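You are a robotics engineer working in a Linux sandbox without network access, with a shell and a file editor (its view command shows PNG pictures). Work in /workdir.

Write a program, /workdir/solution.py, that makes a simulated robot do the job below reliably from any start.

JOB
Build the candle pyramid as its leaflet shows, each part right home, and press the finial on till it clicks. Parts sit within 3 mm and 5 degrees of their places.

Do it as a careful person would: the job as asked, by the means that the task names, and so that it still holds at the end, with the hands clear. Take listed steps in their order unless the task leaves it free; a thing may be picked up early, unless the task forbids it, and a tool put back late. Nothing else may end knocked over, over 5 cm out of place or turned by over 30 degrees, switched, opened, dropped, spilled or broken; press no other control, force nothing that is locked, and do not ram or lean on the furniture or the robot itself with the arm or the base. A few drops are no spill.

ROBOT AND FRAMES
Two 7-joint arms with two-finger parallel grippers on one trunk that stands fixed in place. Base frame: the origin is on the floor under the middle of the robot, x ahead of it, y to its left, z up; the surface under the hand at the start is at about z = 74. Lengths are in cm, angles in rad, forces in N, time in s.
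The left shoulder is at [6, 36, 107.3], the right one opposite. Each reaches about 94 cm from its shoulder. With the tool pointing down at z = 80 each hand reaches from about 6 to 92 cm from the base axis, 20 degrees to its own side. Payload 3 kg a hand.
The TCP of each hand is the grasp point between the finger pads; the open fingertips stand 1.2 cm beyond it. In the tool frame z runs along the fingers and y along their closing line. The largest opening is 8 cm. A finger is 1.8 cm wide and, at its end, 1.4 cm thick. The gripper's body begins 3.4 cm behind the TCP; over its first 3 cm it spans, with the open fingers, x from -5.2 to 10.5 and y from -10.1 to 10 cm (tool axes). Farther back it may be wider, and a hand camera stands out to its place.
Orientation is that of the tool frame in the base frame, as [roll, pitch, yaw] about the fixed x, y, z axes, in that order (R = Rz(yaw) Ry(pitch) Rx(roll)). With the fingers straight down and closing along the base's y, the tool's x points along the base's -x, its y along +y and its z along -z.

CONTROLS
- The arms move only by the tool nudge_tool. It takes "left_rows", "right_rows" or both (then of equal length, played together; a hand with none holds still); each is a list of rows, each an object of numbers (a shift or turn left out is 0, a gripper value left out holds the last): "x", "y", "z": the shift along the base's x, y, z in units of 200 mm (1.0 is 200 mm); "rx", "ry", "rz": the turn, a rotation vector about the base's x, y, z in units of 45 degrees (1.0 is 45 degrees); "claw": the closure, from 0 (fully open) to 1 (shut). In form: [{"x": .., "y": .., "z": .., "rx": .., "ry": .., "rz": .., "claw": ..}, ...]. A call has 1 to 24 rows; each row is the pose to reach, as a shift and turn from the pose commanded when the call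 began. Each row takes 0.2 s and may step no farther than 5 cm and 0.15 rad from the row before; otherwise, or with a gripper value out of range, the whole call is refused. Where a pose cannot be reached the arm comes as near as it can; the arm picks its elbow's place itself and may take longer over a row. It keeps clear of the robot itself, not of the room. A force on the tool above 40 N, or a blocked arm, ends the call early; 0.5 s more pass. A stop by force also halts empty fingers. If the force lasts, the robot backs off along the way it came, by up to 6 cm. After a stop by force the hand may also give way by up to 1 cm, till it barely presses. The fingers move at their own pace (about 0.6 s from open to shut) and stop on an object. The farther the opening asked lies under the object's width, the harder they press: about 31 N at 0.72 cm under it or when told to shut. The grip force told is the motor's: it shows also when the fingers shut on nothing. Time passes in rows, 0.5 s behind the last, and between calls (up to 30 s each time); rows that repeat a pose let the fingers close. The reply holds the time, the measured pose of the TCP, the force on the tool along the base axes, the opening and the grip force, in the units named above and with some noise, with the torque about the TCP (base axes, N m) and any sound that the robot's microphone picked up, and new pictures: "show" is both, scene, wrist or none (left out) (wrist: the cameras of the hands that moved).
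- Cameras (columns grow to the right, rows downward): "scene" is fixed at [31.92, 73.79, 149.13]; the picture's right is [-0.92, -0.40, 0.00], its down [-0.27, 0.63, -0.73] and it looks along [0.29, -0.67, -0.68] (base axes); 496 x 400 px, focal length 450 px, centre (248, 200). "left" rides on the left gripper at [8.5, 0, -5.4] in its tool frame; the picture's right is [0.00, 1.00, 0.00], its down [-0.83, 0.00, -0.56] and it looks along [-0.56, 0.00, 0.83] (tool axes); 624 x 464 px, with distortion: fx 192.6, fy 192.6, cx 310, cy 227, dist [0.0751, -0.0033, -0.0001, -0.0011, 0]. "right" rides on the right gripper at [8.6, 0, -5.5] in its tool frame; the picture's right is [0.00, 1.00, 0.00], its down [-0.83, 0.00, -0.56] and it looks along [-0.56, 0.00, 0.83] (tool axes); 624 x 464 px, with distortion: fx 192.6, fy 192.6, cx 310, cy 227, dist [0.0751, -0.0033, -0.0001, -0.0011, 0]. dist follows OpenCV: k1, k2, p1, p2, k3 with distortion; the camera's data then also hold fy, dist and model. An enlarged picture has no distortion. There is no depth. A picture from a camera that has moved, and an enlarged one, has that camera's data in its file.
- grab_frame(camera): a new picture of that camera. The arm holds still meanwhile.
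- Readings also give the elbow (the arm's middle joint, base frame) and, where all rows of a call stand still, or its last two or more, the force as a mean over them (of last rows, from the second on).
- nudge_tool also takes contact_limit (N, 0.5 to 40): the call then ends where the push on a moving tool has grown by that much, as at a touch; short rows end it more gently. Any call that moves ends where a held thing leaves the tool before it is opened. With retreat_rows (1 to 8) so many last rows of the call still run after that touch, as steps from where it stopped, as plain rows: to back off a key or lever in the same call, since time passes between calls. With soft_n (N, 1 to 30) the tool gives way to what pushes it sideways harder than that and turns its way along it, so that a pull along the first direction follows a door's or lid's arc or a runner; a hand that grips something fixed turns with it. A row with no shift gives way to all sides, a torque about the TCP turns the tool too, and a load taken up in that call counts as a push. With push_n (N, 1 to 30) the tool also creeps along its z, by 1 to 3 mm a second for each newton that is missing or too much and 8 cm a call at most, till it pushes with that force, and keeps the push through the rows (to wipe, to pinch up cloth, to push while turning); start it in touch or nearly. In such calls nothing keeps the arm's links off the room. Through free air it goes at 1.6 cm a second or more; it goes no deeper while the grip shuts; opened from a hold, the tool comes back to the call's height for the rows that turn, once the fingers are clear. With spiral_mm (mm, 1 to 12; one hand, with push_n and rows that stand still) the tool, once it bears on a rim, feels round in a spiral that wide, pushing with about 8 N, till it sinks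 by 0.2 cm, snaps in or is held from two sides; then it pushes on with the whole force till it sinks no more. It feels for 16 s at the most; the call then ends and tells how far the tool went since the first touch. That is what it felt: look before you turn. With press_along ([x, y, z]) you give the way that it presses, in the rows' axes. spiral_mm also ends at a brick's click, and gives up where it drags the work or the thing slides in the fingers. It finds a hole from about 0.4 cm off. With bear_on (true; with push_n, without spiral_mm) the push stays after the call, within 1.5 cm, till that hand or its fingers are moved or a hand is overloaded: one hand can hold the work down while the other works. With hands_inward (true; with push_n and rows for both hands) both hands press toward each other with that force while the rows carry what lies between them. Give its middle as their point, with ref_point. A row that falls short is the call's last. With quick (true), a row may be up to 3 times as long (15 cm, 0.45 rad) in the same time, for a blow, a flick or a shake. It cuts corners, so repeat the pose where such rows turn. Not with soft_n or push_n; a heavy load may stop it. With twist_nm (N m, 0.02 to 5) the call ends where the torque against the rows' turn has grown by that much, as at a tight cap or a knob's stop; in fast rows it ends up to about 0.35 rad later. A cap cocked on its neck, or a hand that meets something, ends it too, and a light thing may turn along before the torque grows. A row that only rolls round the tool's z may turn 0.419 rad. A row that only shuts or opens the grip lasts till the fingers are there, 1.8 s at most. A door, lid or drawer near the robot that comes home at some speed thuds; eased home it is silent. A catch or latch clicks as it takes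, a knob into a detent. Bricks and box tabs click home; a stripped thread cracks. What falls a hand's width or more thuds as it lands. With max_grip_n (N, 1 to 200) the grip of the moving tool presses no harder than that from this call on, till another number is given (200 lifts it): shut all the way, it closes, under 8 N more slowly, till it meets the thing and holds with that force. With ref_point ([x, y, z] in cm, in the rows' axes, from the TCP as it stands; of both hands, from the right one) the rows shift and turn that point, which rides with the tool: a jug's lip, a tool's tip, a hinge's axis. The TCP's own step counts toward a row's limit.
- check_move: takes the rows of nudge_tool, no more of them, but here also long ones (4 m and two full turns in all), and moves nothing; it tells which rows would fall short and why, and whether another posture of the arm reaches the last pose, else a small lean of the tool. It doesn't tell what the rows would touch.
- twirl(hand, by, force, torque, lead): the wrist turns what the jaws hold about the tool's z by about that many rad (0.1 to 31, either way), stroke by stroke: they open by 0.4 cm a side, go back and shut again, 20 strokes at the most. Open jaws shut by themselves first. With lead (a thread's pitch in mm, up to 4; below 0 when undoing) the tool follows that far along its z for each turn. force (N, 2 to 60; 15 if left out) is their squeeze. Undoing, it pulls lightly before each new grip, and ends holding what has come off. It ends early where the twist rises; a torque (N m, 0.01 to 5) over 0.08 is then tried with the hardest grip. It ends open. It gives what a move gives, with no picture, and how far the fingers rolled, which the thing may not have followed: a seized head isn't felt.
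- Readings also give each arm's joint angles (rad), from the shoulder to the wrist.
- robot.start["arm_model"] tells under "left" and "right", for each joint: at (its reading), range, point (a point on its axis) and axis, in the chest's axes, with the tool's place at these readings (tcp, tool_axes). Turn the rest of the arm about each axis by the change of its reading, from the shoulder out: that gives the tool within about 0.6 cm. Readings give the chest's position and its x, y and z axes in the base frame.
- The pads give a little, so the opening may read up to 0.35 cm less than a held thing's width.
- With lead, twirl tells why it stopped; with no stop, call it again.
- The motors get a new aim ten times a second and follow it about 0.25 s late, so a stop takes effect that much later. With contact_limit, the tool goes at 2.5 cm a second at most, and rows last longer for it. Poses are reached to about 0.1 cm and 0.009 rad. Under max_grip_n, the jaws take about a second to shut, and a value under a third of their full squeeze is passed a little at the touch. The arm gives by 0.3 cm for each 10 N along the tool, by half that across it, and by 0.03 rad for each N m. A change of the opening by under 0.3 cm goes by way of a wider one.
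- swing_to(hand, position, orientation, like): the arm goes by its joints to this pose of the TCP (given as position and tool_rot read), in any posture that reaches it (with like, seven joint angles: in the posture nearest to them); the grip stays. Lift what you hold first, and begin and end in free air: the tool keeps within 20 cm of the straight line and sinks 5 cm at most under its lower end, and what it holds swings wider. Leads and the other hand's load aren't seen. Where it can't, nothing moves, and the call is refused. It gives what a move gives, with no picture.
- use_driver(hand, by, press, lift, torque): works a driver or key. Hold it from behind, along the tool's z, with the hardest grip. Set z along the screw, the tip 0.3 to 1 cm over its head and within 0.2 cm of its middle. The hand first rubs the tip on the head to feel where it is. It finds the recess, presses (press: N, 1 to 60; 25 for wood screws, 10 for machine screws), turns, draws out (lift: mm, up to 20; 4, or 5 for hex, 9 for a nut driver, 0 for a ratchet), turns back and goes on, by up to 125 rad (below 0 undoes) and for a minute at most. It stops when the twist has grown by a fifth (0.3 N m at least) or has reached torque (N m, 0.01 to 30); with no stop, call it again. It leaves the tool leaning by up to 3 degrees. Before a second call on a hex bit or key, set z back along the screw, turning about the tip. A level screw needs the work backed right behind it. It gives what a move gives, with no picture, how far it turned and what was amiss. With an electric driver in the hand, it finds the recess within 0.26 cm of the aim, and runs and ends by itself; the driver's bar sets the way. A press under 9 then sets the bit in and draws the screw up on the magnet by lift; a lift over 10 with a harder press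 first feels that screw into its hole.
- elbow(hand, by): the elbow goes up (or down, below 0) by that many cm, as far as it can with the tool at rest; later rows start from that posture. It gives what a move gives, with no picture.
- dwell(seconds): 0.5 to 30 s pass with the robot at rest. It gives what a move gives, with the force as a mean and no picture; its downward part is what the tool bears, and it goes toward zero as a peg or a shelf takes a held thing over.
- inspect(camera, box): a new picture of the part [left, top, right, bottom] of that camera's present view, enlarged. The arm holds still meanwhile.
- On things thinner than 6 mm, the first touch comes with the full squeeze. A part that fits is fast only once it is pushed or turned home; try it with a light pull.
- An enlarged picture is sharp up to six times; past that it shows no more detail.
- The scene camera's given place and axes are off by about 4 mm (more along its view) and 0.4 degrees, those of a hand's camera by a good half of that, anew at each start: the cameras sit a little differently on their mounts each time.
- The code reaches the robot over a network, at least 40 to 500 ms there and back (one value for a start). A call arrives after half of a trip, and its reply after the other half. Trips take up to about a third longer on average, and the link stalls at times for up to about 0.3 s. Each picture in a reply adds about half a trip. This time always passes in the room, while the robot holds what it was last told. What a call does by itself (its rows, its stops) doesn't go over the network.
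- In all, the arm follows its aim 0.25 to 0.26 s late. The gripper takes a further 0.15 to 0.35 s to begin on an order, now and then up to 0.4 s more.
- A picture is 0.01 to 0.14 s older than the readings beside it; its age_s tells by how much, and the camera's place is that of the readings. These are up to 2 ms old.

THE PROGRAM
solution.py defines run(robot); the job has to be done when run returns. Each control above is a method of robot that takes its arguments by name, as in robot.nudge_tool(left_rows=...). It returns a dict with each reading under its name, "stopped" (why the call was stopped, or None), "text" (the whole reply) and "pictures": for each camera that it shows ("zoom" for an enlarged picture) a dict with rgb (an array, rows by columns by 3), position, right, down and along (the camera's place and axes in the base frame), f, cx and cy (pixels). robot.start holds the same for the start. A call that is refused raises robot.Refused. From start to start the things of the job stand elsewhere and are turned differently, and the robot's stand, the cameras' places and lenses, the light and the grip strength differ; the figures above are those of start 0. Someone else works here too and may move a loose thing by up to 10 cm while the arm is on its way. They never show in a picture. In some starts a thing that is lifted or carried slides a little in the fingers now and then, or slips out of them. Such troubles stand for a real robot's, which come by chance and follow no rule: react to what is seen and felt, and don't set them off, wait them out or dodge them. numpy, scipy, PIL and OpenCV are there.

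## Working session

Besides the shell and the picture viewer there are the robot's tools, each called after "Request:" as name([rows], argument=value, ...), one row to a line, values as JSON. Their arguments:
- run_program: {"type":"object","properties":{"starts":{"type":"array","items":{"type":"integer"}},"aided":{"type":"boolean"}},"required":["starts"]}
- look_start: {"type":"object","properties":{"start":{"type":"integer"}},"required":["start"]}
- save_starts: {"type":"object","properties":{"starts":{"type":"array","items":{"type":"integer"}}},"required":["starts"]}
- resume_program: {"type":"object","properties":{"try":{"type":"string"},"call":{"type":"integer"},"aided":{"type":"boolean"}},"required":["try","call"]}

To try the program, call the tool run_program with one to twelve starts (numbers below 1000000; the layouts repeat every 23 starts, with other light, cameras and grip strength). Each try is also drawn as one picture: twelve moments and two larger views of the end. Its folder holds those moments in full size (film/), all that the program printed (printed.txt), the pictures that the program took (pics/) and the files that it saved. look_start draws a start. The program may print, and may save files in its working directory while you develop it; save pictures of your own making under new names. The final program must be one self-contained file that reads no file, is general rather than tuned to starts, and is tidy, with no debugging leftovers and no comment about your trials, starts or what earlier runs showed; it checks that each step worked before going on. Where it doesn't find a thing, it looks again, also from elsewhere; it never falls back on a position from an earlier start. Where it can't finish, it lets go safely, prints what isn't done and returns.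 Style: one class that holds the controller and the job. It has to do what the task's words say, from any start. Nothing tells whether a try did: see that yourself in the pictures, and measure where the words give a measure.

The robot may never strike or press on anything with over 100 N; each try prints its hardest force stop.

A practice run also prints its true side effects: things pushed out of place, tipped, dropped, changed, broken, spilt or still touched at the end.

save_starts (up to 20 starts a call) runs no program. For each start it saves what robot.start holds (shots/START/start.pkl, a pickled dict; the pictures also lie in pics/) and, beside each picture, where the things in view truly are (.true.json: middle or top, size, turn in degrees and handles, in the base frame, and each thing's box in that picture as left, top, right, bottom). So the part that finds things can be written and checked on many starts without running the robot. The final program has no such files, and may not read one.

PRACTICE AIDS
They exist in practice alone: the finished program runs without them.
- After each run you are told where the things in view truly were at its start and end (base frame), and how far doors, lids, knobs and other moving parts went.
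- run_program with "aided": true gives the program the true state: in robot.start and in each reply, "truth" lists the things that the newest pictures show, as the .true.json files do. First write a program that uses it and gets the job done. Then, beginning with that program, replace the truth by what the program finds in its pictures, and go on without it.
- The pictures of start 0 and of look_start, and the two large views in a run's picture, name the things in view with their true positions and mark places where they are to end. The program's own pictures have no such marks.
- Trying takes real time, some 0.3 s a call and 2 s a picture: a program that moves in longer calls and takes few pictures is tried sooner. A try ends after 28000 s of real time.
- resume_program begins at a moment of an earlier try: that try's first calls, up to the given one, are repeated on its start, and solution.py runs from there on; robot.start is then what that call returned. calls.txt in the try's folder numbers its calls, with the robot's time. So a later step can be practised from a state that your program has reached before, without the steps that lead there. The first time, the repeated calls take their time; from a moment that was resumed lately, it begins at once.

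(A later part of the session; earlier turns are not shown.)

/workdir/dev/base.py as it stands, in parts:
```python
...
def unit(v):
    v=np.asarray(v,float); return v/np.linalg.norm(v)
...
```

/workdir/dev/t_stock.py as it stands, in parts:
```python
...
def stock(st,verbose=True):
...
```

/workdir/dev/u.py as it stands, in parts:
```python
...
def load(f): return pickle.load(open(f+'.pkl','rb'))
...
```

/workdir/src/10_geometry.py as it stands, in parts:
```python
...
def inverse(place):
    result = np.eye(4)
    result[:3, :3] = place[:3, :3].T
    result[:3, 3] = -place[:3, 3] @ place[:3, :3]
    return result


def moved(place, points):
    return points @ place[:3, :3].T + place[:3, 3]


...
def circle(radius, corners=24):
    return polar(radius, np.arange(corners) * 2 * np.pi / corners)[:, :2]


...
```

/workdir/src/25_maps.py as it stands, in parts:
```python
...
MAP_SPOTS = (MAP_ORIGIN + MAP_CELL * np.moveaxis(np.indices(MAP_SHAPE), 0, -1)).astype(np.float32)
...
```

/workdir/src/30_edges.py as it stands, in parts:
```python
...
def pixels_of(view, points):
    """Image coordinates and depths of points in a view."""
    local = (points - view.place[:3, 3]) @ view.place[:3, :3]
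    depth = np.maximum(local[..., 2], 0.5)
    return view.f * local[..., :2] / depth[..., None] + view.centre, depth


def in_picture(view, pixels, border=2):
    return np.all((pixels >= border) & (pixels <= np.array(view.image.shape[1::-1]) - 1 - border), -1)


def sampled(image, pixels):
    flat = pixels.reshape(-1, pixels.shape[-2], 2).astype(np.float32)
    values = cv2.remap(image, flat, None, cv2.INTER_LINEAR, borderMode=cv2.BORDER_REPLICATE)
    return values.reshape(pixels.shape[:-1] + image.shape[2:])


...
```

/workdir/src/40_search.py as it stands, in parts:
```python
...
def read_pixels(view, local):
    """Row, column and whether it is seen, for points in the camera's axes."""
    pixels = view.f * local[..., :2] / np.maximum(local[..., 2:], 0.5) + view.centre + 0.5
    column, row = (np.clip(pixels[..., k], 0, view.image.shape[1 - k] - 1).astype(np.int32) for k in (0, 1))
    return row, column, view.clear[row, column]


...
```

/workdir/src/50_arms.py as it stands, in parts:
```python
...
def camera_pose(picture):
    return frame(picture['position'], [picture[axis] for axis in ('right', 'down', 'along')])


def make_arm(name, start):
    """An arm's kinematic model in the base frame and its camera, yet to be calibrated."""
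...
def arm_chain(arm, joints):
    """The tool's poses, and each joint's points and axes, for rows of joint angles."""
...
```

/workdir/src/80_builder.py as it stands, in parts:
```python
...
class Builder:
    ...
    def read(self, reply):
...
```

View /tmp/a.png

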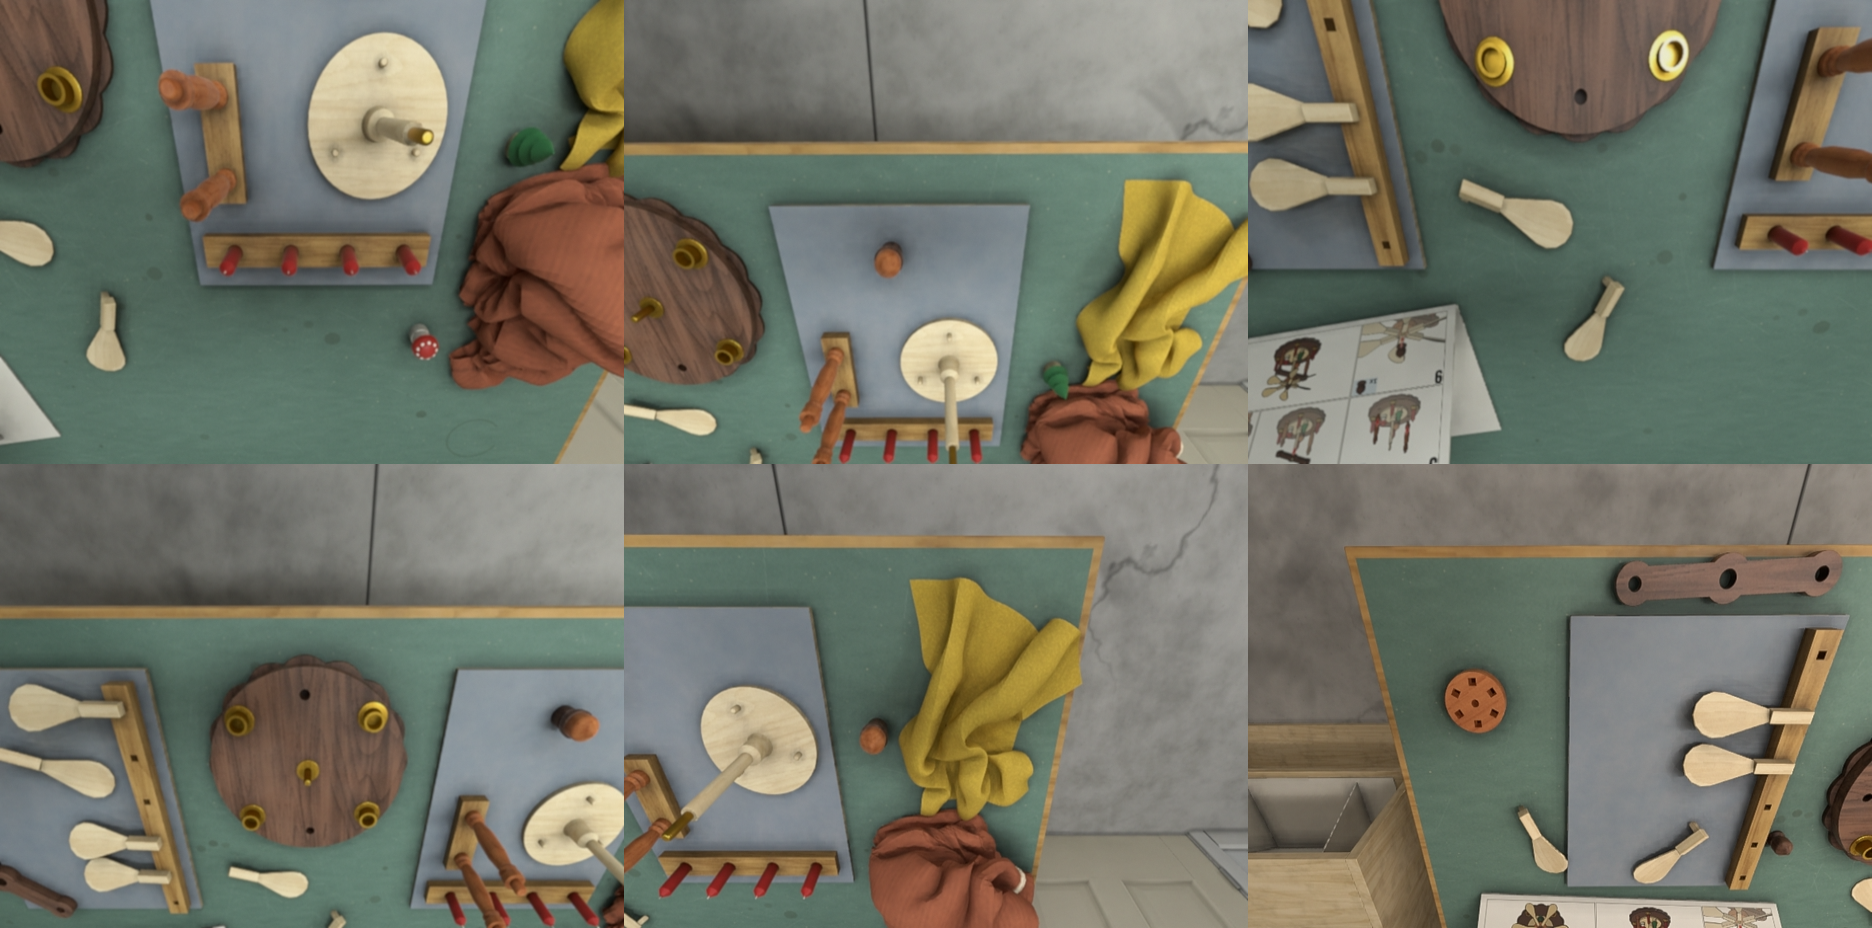

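```bash
cd /workdir; cat dev/sv.py dev/t_stock.py | cut -c1-260; python - <<'EOF'
import json
d=json.load(open('/workdir/shots/6/pics/000_scene.true.json'))
print(type(d), (d.keys() if isinstance(d,dict) else len(d)))
L=d if isinstance(d,list) else list(d.values())[0]
print([x['name'] if isinstance(x,dict) else x for x in L])
EOF
cat runs/019_start6/pics/007_zoom.json; ls runs/013_start18
```

```text
exec(open('/workdir/dev/load.py').read())
def undump(d,arms):
    a=[a for a in arms if a.name==d['arm']][0]
    return Record(arm=a,reading=d['reading'],given=d['given'],place=d.get('place',d['given']),f=d['f'],centre=d['centre'],image=cv2.imdecode(d['png'],1),codes=None,ridges=None,hands=[((FINGER,PALM,FITTINGS)[k],p) for k,p in d['hands']])
def load_survey(st):
    d=pickle.load(open(sorted(glob.glob('/workdir/runs/*_start%d/survey.pkl'%st))[-1],'rb')); b=Builder(Record(start=d['start'])); return b,[undump(v,b.arms) for v in d['views']]
exec(open('/workdir/dev/sv.py').read())
_jf=judged_fit; LOG=[]
def judged_fit(shape,*a,**k):
    f=_jf(shape,*a,**k); LOG.append((shape,f)); return f
def stock(st,verbose=True):
    b,vs=load_survey(st); near=vs[8:12]; vs=vs[:8]; t=time.process_time(); LOG.clear()
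    for a in b.arms: a.tone=table_tone([v for v in vs if v.arm is a])
    mark_known(vs,[]); b.table=table_cells(vs,74); b.search(BASE,vs,b.table); base=b.things[0]
    base.place=calibrate(b.arms,vs,base.place); c0=[np.r_[a.correction[:3,3],100*turn_of(a.correction)] for a in b.arms]
    b.take_stock(vs); t=time.process_time()-t
    o=[]
    for k in [BASE,VANE_TRAY,CANDLE_TRAY,LEAFLET]+STEPS:
        mine=[f for s,f in LOG if s is k.shape]; th=b.all_of(k)
        got=[f.score for f in mine if any(f.place is x.place for x in th)] or [max([f.score for f in mine],default=0)]
        false=[f.score for f in mine if all(length(moved(f.place,k.shape.middle)-moved(x.place,k.shape.middle))>1.5 for x in th)]
        o.append('%s%s %d/%d'%('!!!!' if b.missing(k) else '',k.name[:4],100*min(got),100*max(false,default=0)))
    print(st,'%.1fs'%t,*o,sep='|')
    if verbose:
        for v in near: v.place=shifted(v.given@v.arm.correction,v.arm.shift)
        B=calibrate(b.arms,vs+near,base.place)
        for a,c in zip(b.arms,c0): print('   ',c,np.r_[a.correction[:3,3],100*turn_of(a.correction)],a.shift,a.bias)
        print('   ',show(base.place),show(B),np.array(fit_shape(BASE.shape,B,vs+near,[],.1,FLAT).qualities))
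    return b,vs
def top(b):
    h=b.heights(); im=cv2.applyColorMap(np.uint8(np.clip(np.sqrt((h-74).clip(0))*55,0,255)),cv2.COLORMAP_VIRIDIS); im[~b.table]//=2; im[b.clutter>74.3,2]=255
    return im[60:380][::-1,::-1]
if __name__=='__main__':
    ims=[]
    for st in map(int,sys.argv[2:]):
        b,vs=stock(st,sys.argv[1]=='v'); ims.append(top(b)); pickle.dump(dict(things=[(t.kind.name,t.place) for t in b.things],clutter=b.clutter,table=b.table),open('/workdir/dev/lay%d.pkl'%(st%23),'wb'))
    while len(ims)%3: ims.append(ims[0]*0)
    cv2.imwrite('/tmp/a.png',np.vstack([np.hstack(ims[i:i+3]) for i in range(0,len(ims),3)]))
<class 'dict'> dict_keys(['time_s', 'things'])
{"position": [69.24, 41.83, 112.26], "right": [0.0007, 1.0, -0.001], "down": [0.8277, -0.0001, 0.5611], "along": [0.5611, -0.0012, -0.8277], "f": 370.3, "cx": 309.4, "cy": 355.1, "age_s": 0.052}calls.txt
film.png
printed.txt
solution.py
survey.pklTraceback (most recent call last):
  File "<stdin>", line 5, in <module>
TypeError: 'float' object is not iterable
```

```bash
cd /workdir; python - <<'EOF'
import json
for s in (6,18):
  d=json.load(open(f'/workdir/shots/{s}/pics/000_scene.true.json'))
  print([x['name'] for x in d['things']])
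EOF
cat > /tmp/st.py <<'EOF'
exec(open('/workdir/dev/t_stock.py').read().split("def top")[0])
def stereo(views,ground,box):
    pts=MAP_SPOTS[box]; H=np.arange(0,14,.33); vol=[]
    for h in H:
        P3=np.dstack([pts,np.full(pts.shape[:2],ground+h,np.float32)]); ims=[];ok=[]
        for v in views:
            u,_=pixels_of(v,P3); g=np.log(sampled(v.image,u).astype(np.float32).sum(-1)+30); r,c,seen=read_pixels(v,moved(inverse(v.place),P3))
            g=g-cv2.blur(g,(9,9)); g/=np.sqrt(cv2.blur(g*g,(9,9))+1e-4); ims.append(g); ok.append(cv2.erode(np.uint8(seen),np.ones((9,9))))
        s=0;n=0
        for i,j in itertools.combinations(range(len(views)),2):
            w=ok[i]*ok[j]; s=s+w*cv2.blur(ims[i]*ims[j],(9,9)); n=n+w
        vol.append(s/np.maximum(n,1))
    vol=np.array(vol); return H[vol.argmax(0)],vol.max(0)
ims=[]
for st in (18,20,13):
    b,vs=stock(st,False); box=np.s_[80:330,440:620]
    h,q=stereo([v for v in vs if v.arm is b.arms[0]],74,box)
    col=lambda h: cv2.applyColorMap(np.uint8(np.clip(h/14,0,1)*255),cv2.COLORMAP_TURBO)
    a=col(h); a[q<.35]=0; c=col(b.clutter[box]-74)
    ims+=[a[::-1,::-1],c[::-1,::-1]]
bar=col(np.tile(np.repeat(np.arange(14)[::-1],18)[:250,None],(1,12)))
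cv2.imwrite('/tmp/a.png',cv2.resize(np.hstack(ims+[bar]),None,fx=1.7,fy=1.7,interpolation=cv2.INTER_NEAREST))
EOF
export OMP_NUM_THREADS=1; python /tmp/st.py
```

```text
['pyramid base', 'turntable', 'wooden fir tree', 'wooden toadstool', 'wooden acorn', 'candle', 'candle', 'candle', 'candle', 'turned pillar', 'turned pillar', 'bridge bar', 'vane hub', 'vane', 'vane', 'vane']
['pyramid base', 'turntable', 'wooden fir tree', 'wooden toadstool', 'wooden acorn', 'candle', 'candle', 'candle', 'candle', 'turned pillar', 'turned pillar', 'bridge bar', 'vane hub', 'vane', 'vane', 'vane']
18|12.1s|base 64/14|vane 58/0|cand 64/0|leaf 52/31|turn 64/23|fir  72/31|toad 50/0|acor 52/28|cand 60/0|pill 62/0|brid 69/22|hub 76/39|vane 75/16|fini 58/20
20|13.4s|base 49/12|vane 47/31|cand 61/0|leaf 50/29|turn 54/21|fir  50/0|toad 40/0|acor 48/26|cand 50/0|pill 52/0|brid 71/17|hub 72/21|vane 75/16|fini 56/30
13|12.4s|base 49/11|vane 63/0|cand 55/0|leaf 53/28|turn 63/12|fir  55/0|toad 49/0|acor 48/26|cand 39/0|pill 54/0|brid 73/15|hub 71/26|vane 74/32|fini 60/0
```

View /tmp/a.png

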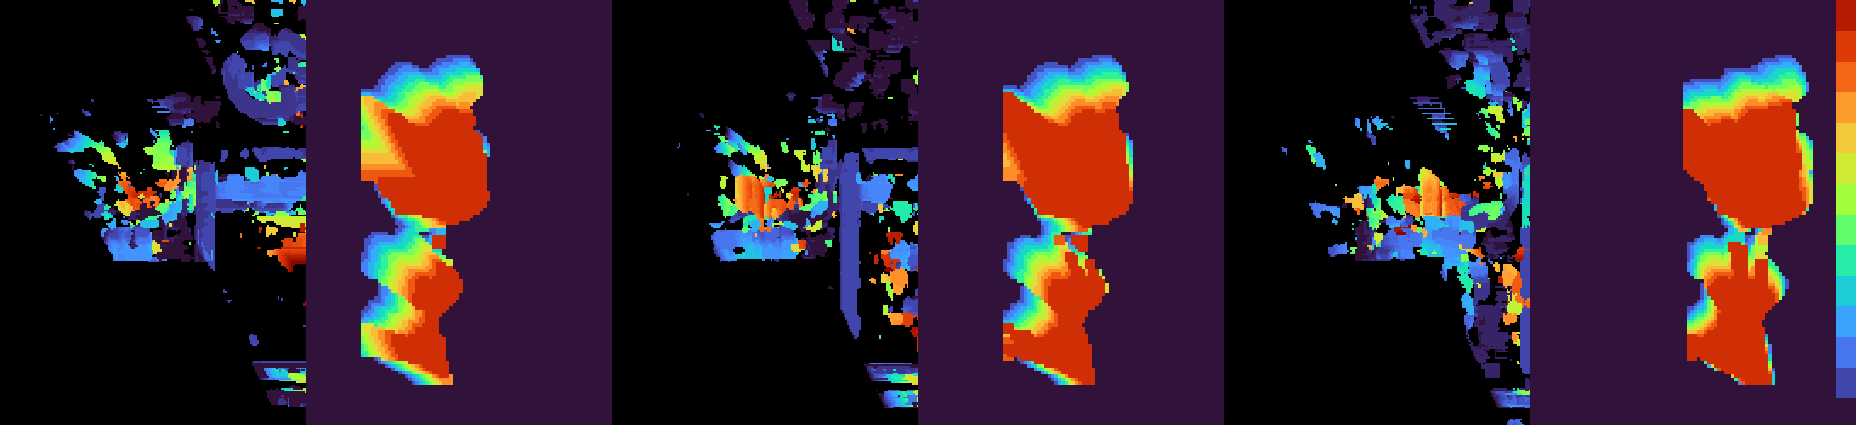

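```bash
cd /workdir; cat > /tmp/am.py <<'EOF'
exec(open('/workdir/dev/load.py').read())
ims=[]
for st in (0,3,5,7,12,16):
    s=pickle.load(open(f'/workdir/shots/{st}/start.pkl','rb')); p=s['pictures']['scene']; v=Record(place=camera_pose(p),f=p['f'],centre=np.array([p['cx'],p['cy']]))
    im=cv2.resize(np.uint8(p['rgb'])[:,:,::-1],None,fx=1.25,fy=1.25)
    for n in ('left','right'):
        a=make_arm(n,s); _,pts,ax=arm_chain(a,np.array([s[n+'_joint angles']])); w=pts[0,5]; along=unit(w-pts[0,4]+ax[0,4]*1e-3); across=ax[0,5]; fore=ax[0,4]*np.sign(ax[0,4]@(w-pts[0,3]))
        if st==0: print(n,across,ax[0,4],ax[0,6],pts[0,6]-w)
        side=across*np.sign(across[1])
        for y,z,r,c in [(0,0,5.2,(0,0,255)),(8.2,0,5,(0,255,0)),(9,-9,3,(0,255,0)),(5,-18,4.5,(255,0,0)),(0,-23,5.5,(255,0,0))]:
            u,d=pixels_of(v,w+y*side+z*fore); cv2.circle(im,tuple(np.int32(u*1.25)),int(1.25*r*v.f/d),c,1)
    ims.append(im)
cv2.imwrite('/tmp/a.png',np.vstack([np.hstack(ims[:3]),np.hstack(ims[3:])]))
EOF
python /tmp/am.py
```

```text
left [0.31 0.95 0.  ] [-0.79  0.26  0.56] [ 0. -0.  1.] [  8.34  -2.76 -10.71]
right [-0.09  1.   -0.  ] [ 0.86  0.08 -0.5 ] [-0. -0. -1.] [  8.76   0.81 -10.7 ]
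```

View /tmp/a.png

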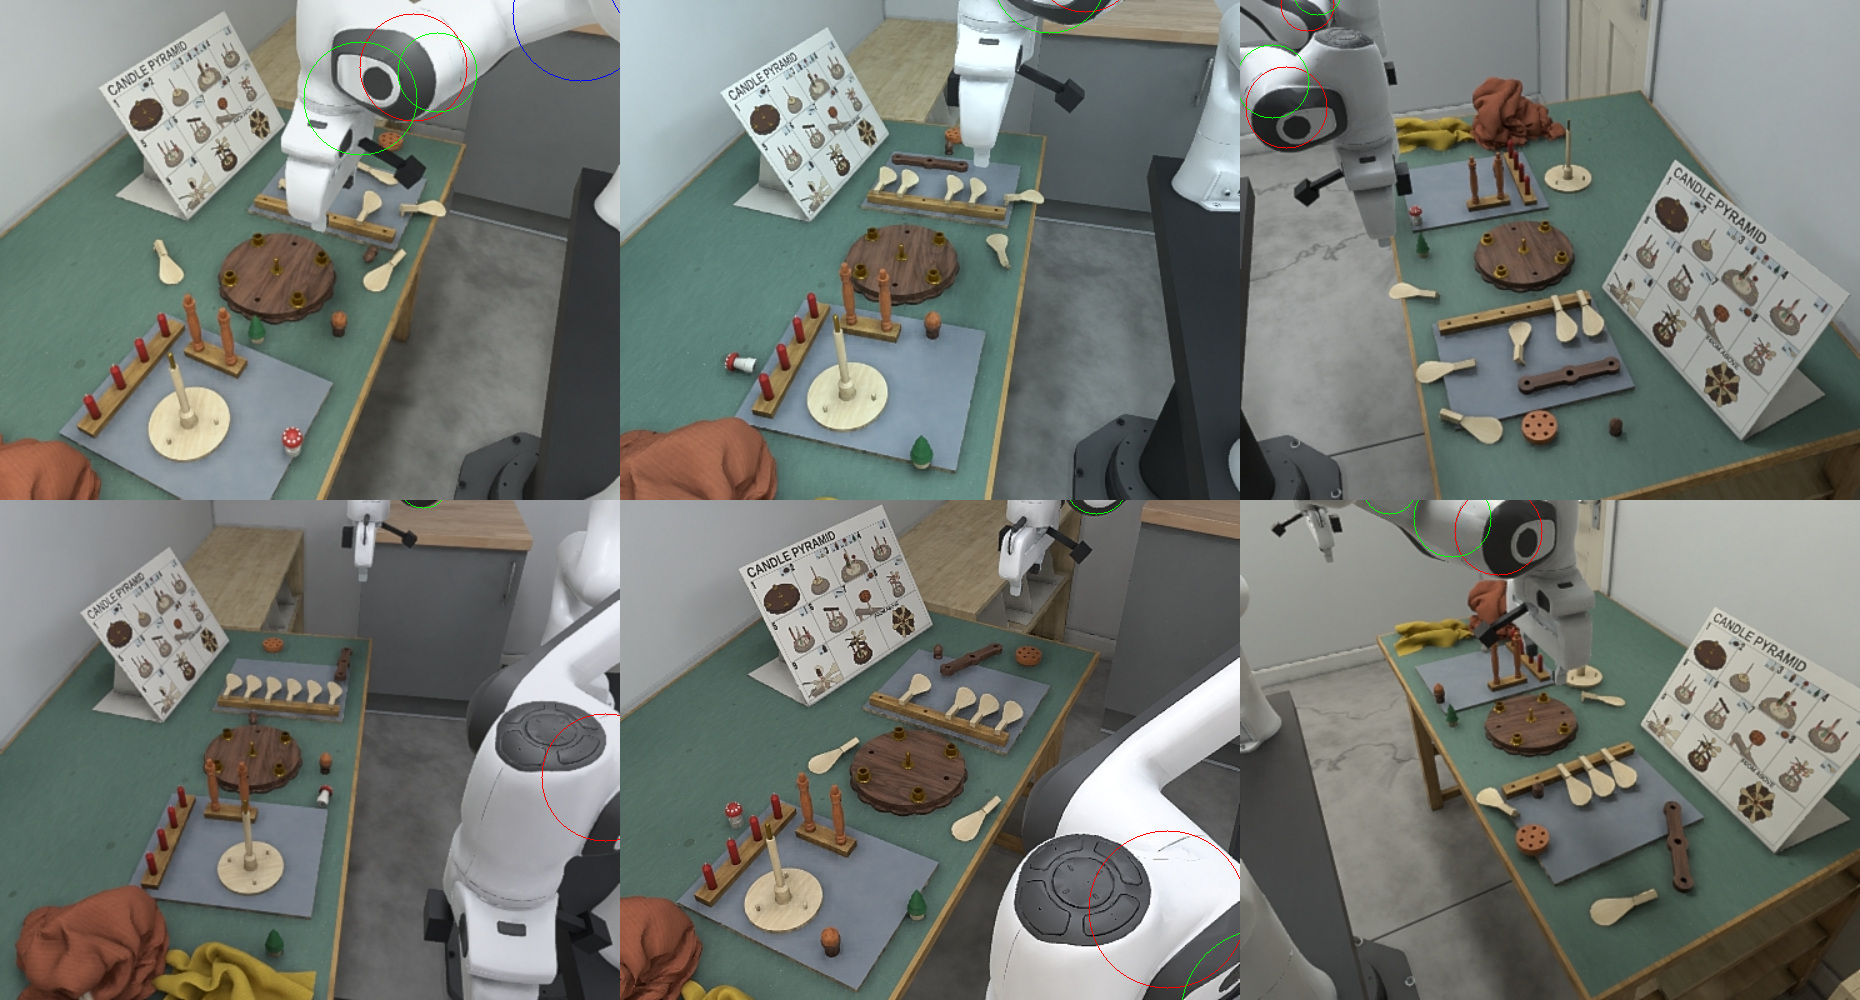

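```bash
cd /workdir; cat > /tmp/am.py <<'EOF'
exec(open('/workdir/dev/load.py').read())
C=[]
for st in list(range(26))+[46]:
    s=pickle.load(open(f'/workdir/shots/{st}/start.pkl','rb')); p=s['pictures']['scene']; v=Record(place=camera_pose(p),f=p['f'],centre=np.array([p['cx'],p['cy']]),image=np.uint8(p['rgb']))
    im=cv2.resize(np.uint8(p['rgb'])[:,:,::-1],None,fx=1.25,fy=1.25); n_in=0
    for n in ('left','right'):
        a=make_arm(n,s); _,pts,ax=arm_chain(a,np.array([s[n+'_joint angles']])); w=pts[0,5]; across=ax[0,5]; fore=ax[0,4]*np.sign(ax[0,4]@(w-pts[0,3]))
        side=-a.side*across
        for y,z,r,c in [(0,0,5.2,(0,0,255)),(8.2,0,5,(0,255,0)),(9,-9,3,(0,255,0)),(5,-18,4.5,(255,0,0)),(0,-23,5.5,(255,0,0))]:
            u,d=pixels_of(v,w+y*side+z*fore); cv2.circle(im,tuple(np.int32(u*1.25)),int(1.25*r*v.f/d),c,1); n_in+=in_picture(v,u,15)
    cv2.putText(im,str(st),(5,490),0,.8,(0,255,255),2); C.append((n_in,im))
C.sort(key=lambda c:-c[0]); print([int(c[0]) for c in C]); ims=[c[1] for c in C[:6]]
cv2.imwrite('/tmp/a.png',np.vstack([np.hstack(ims[:3]),np.hstack(ims[3:])]))
EOF
python /tmp/am.py
```

```text
[10, 10, 10, 10, 10, 8, 8, 7, 6, 4, 4, 3, 3, 3, 3, 3, 2, 2, 2, 2, 1, 1, 1, 1, 0, 0, 0]
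```

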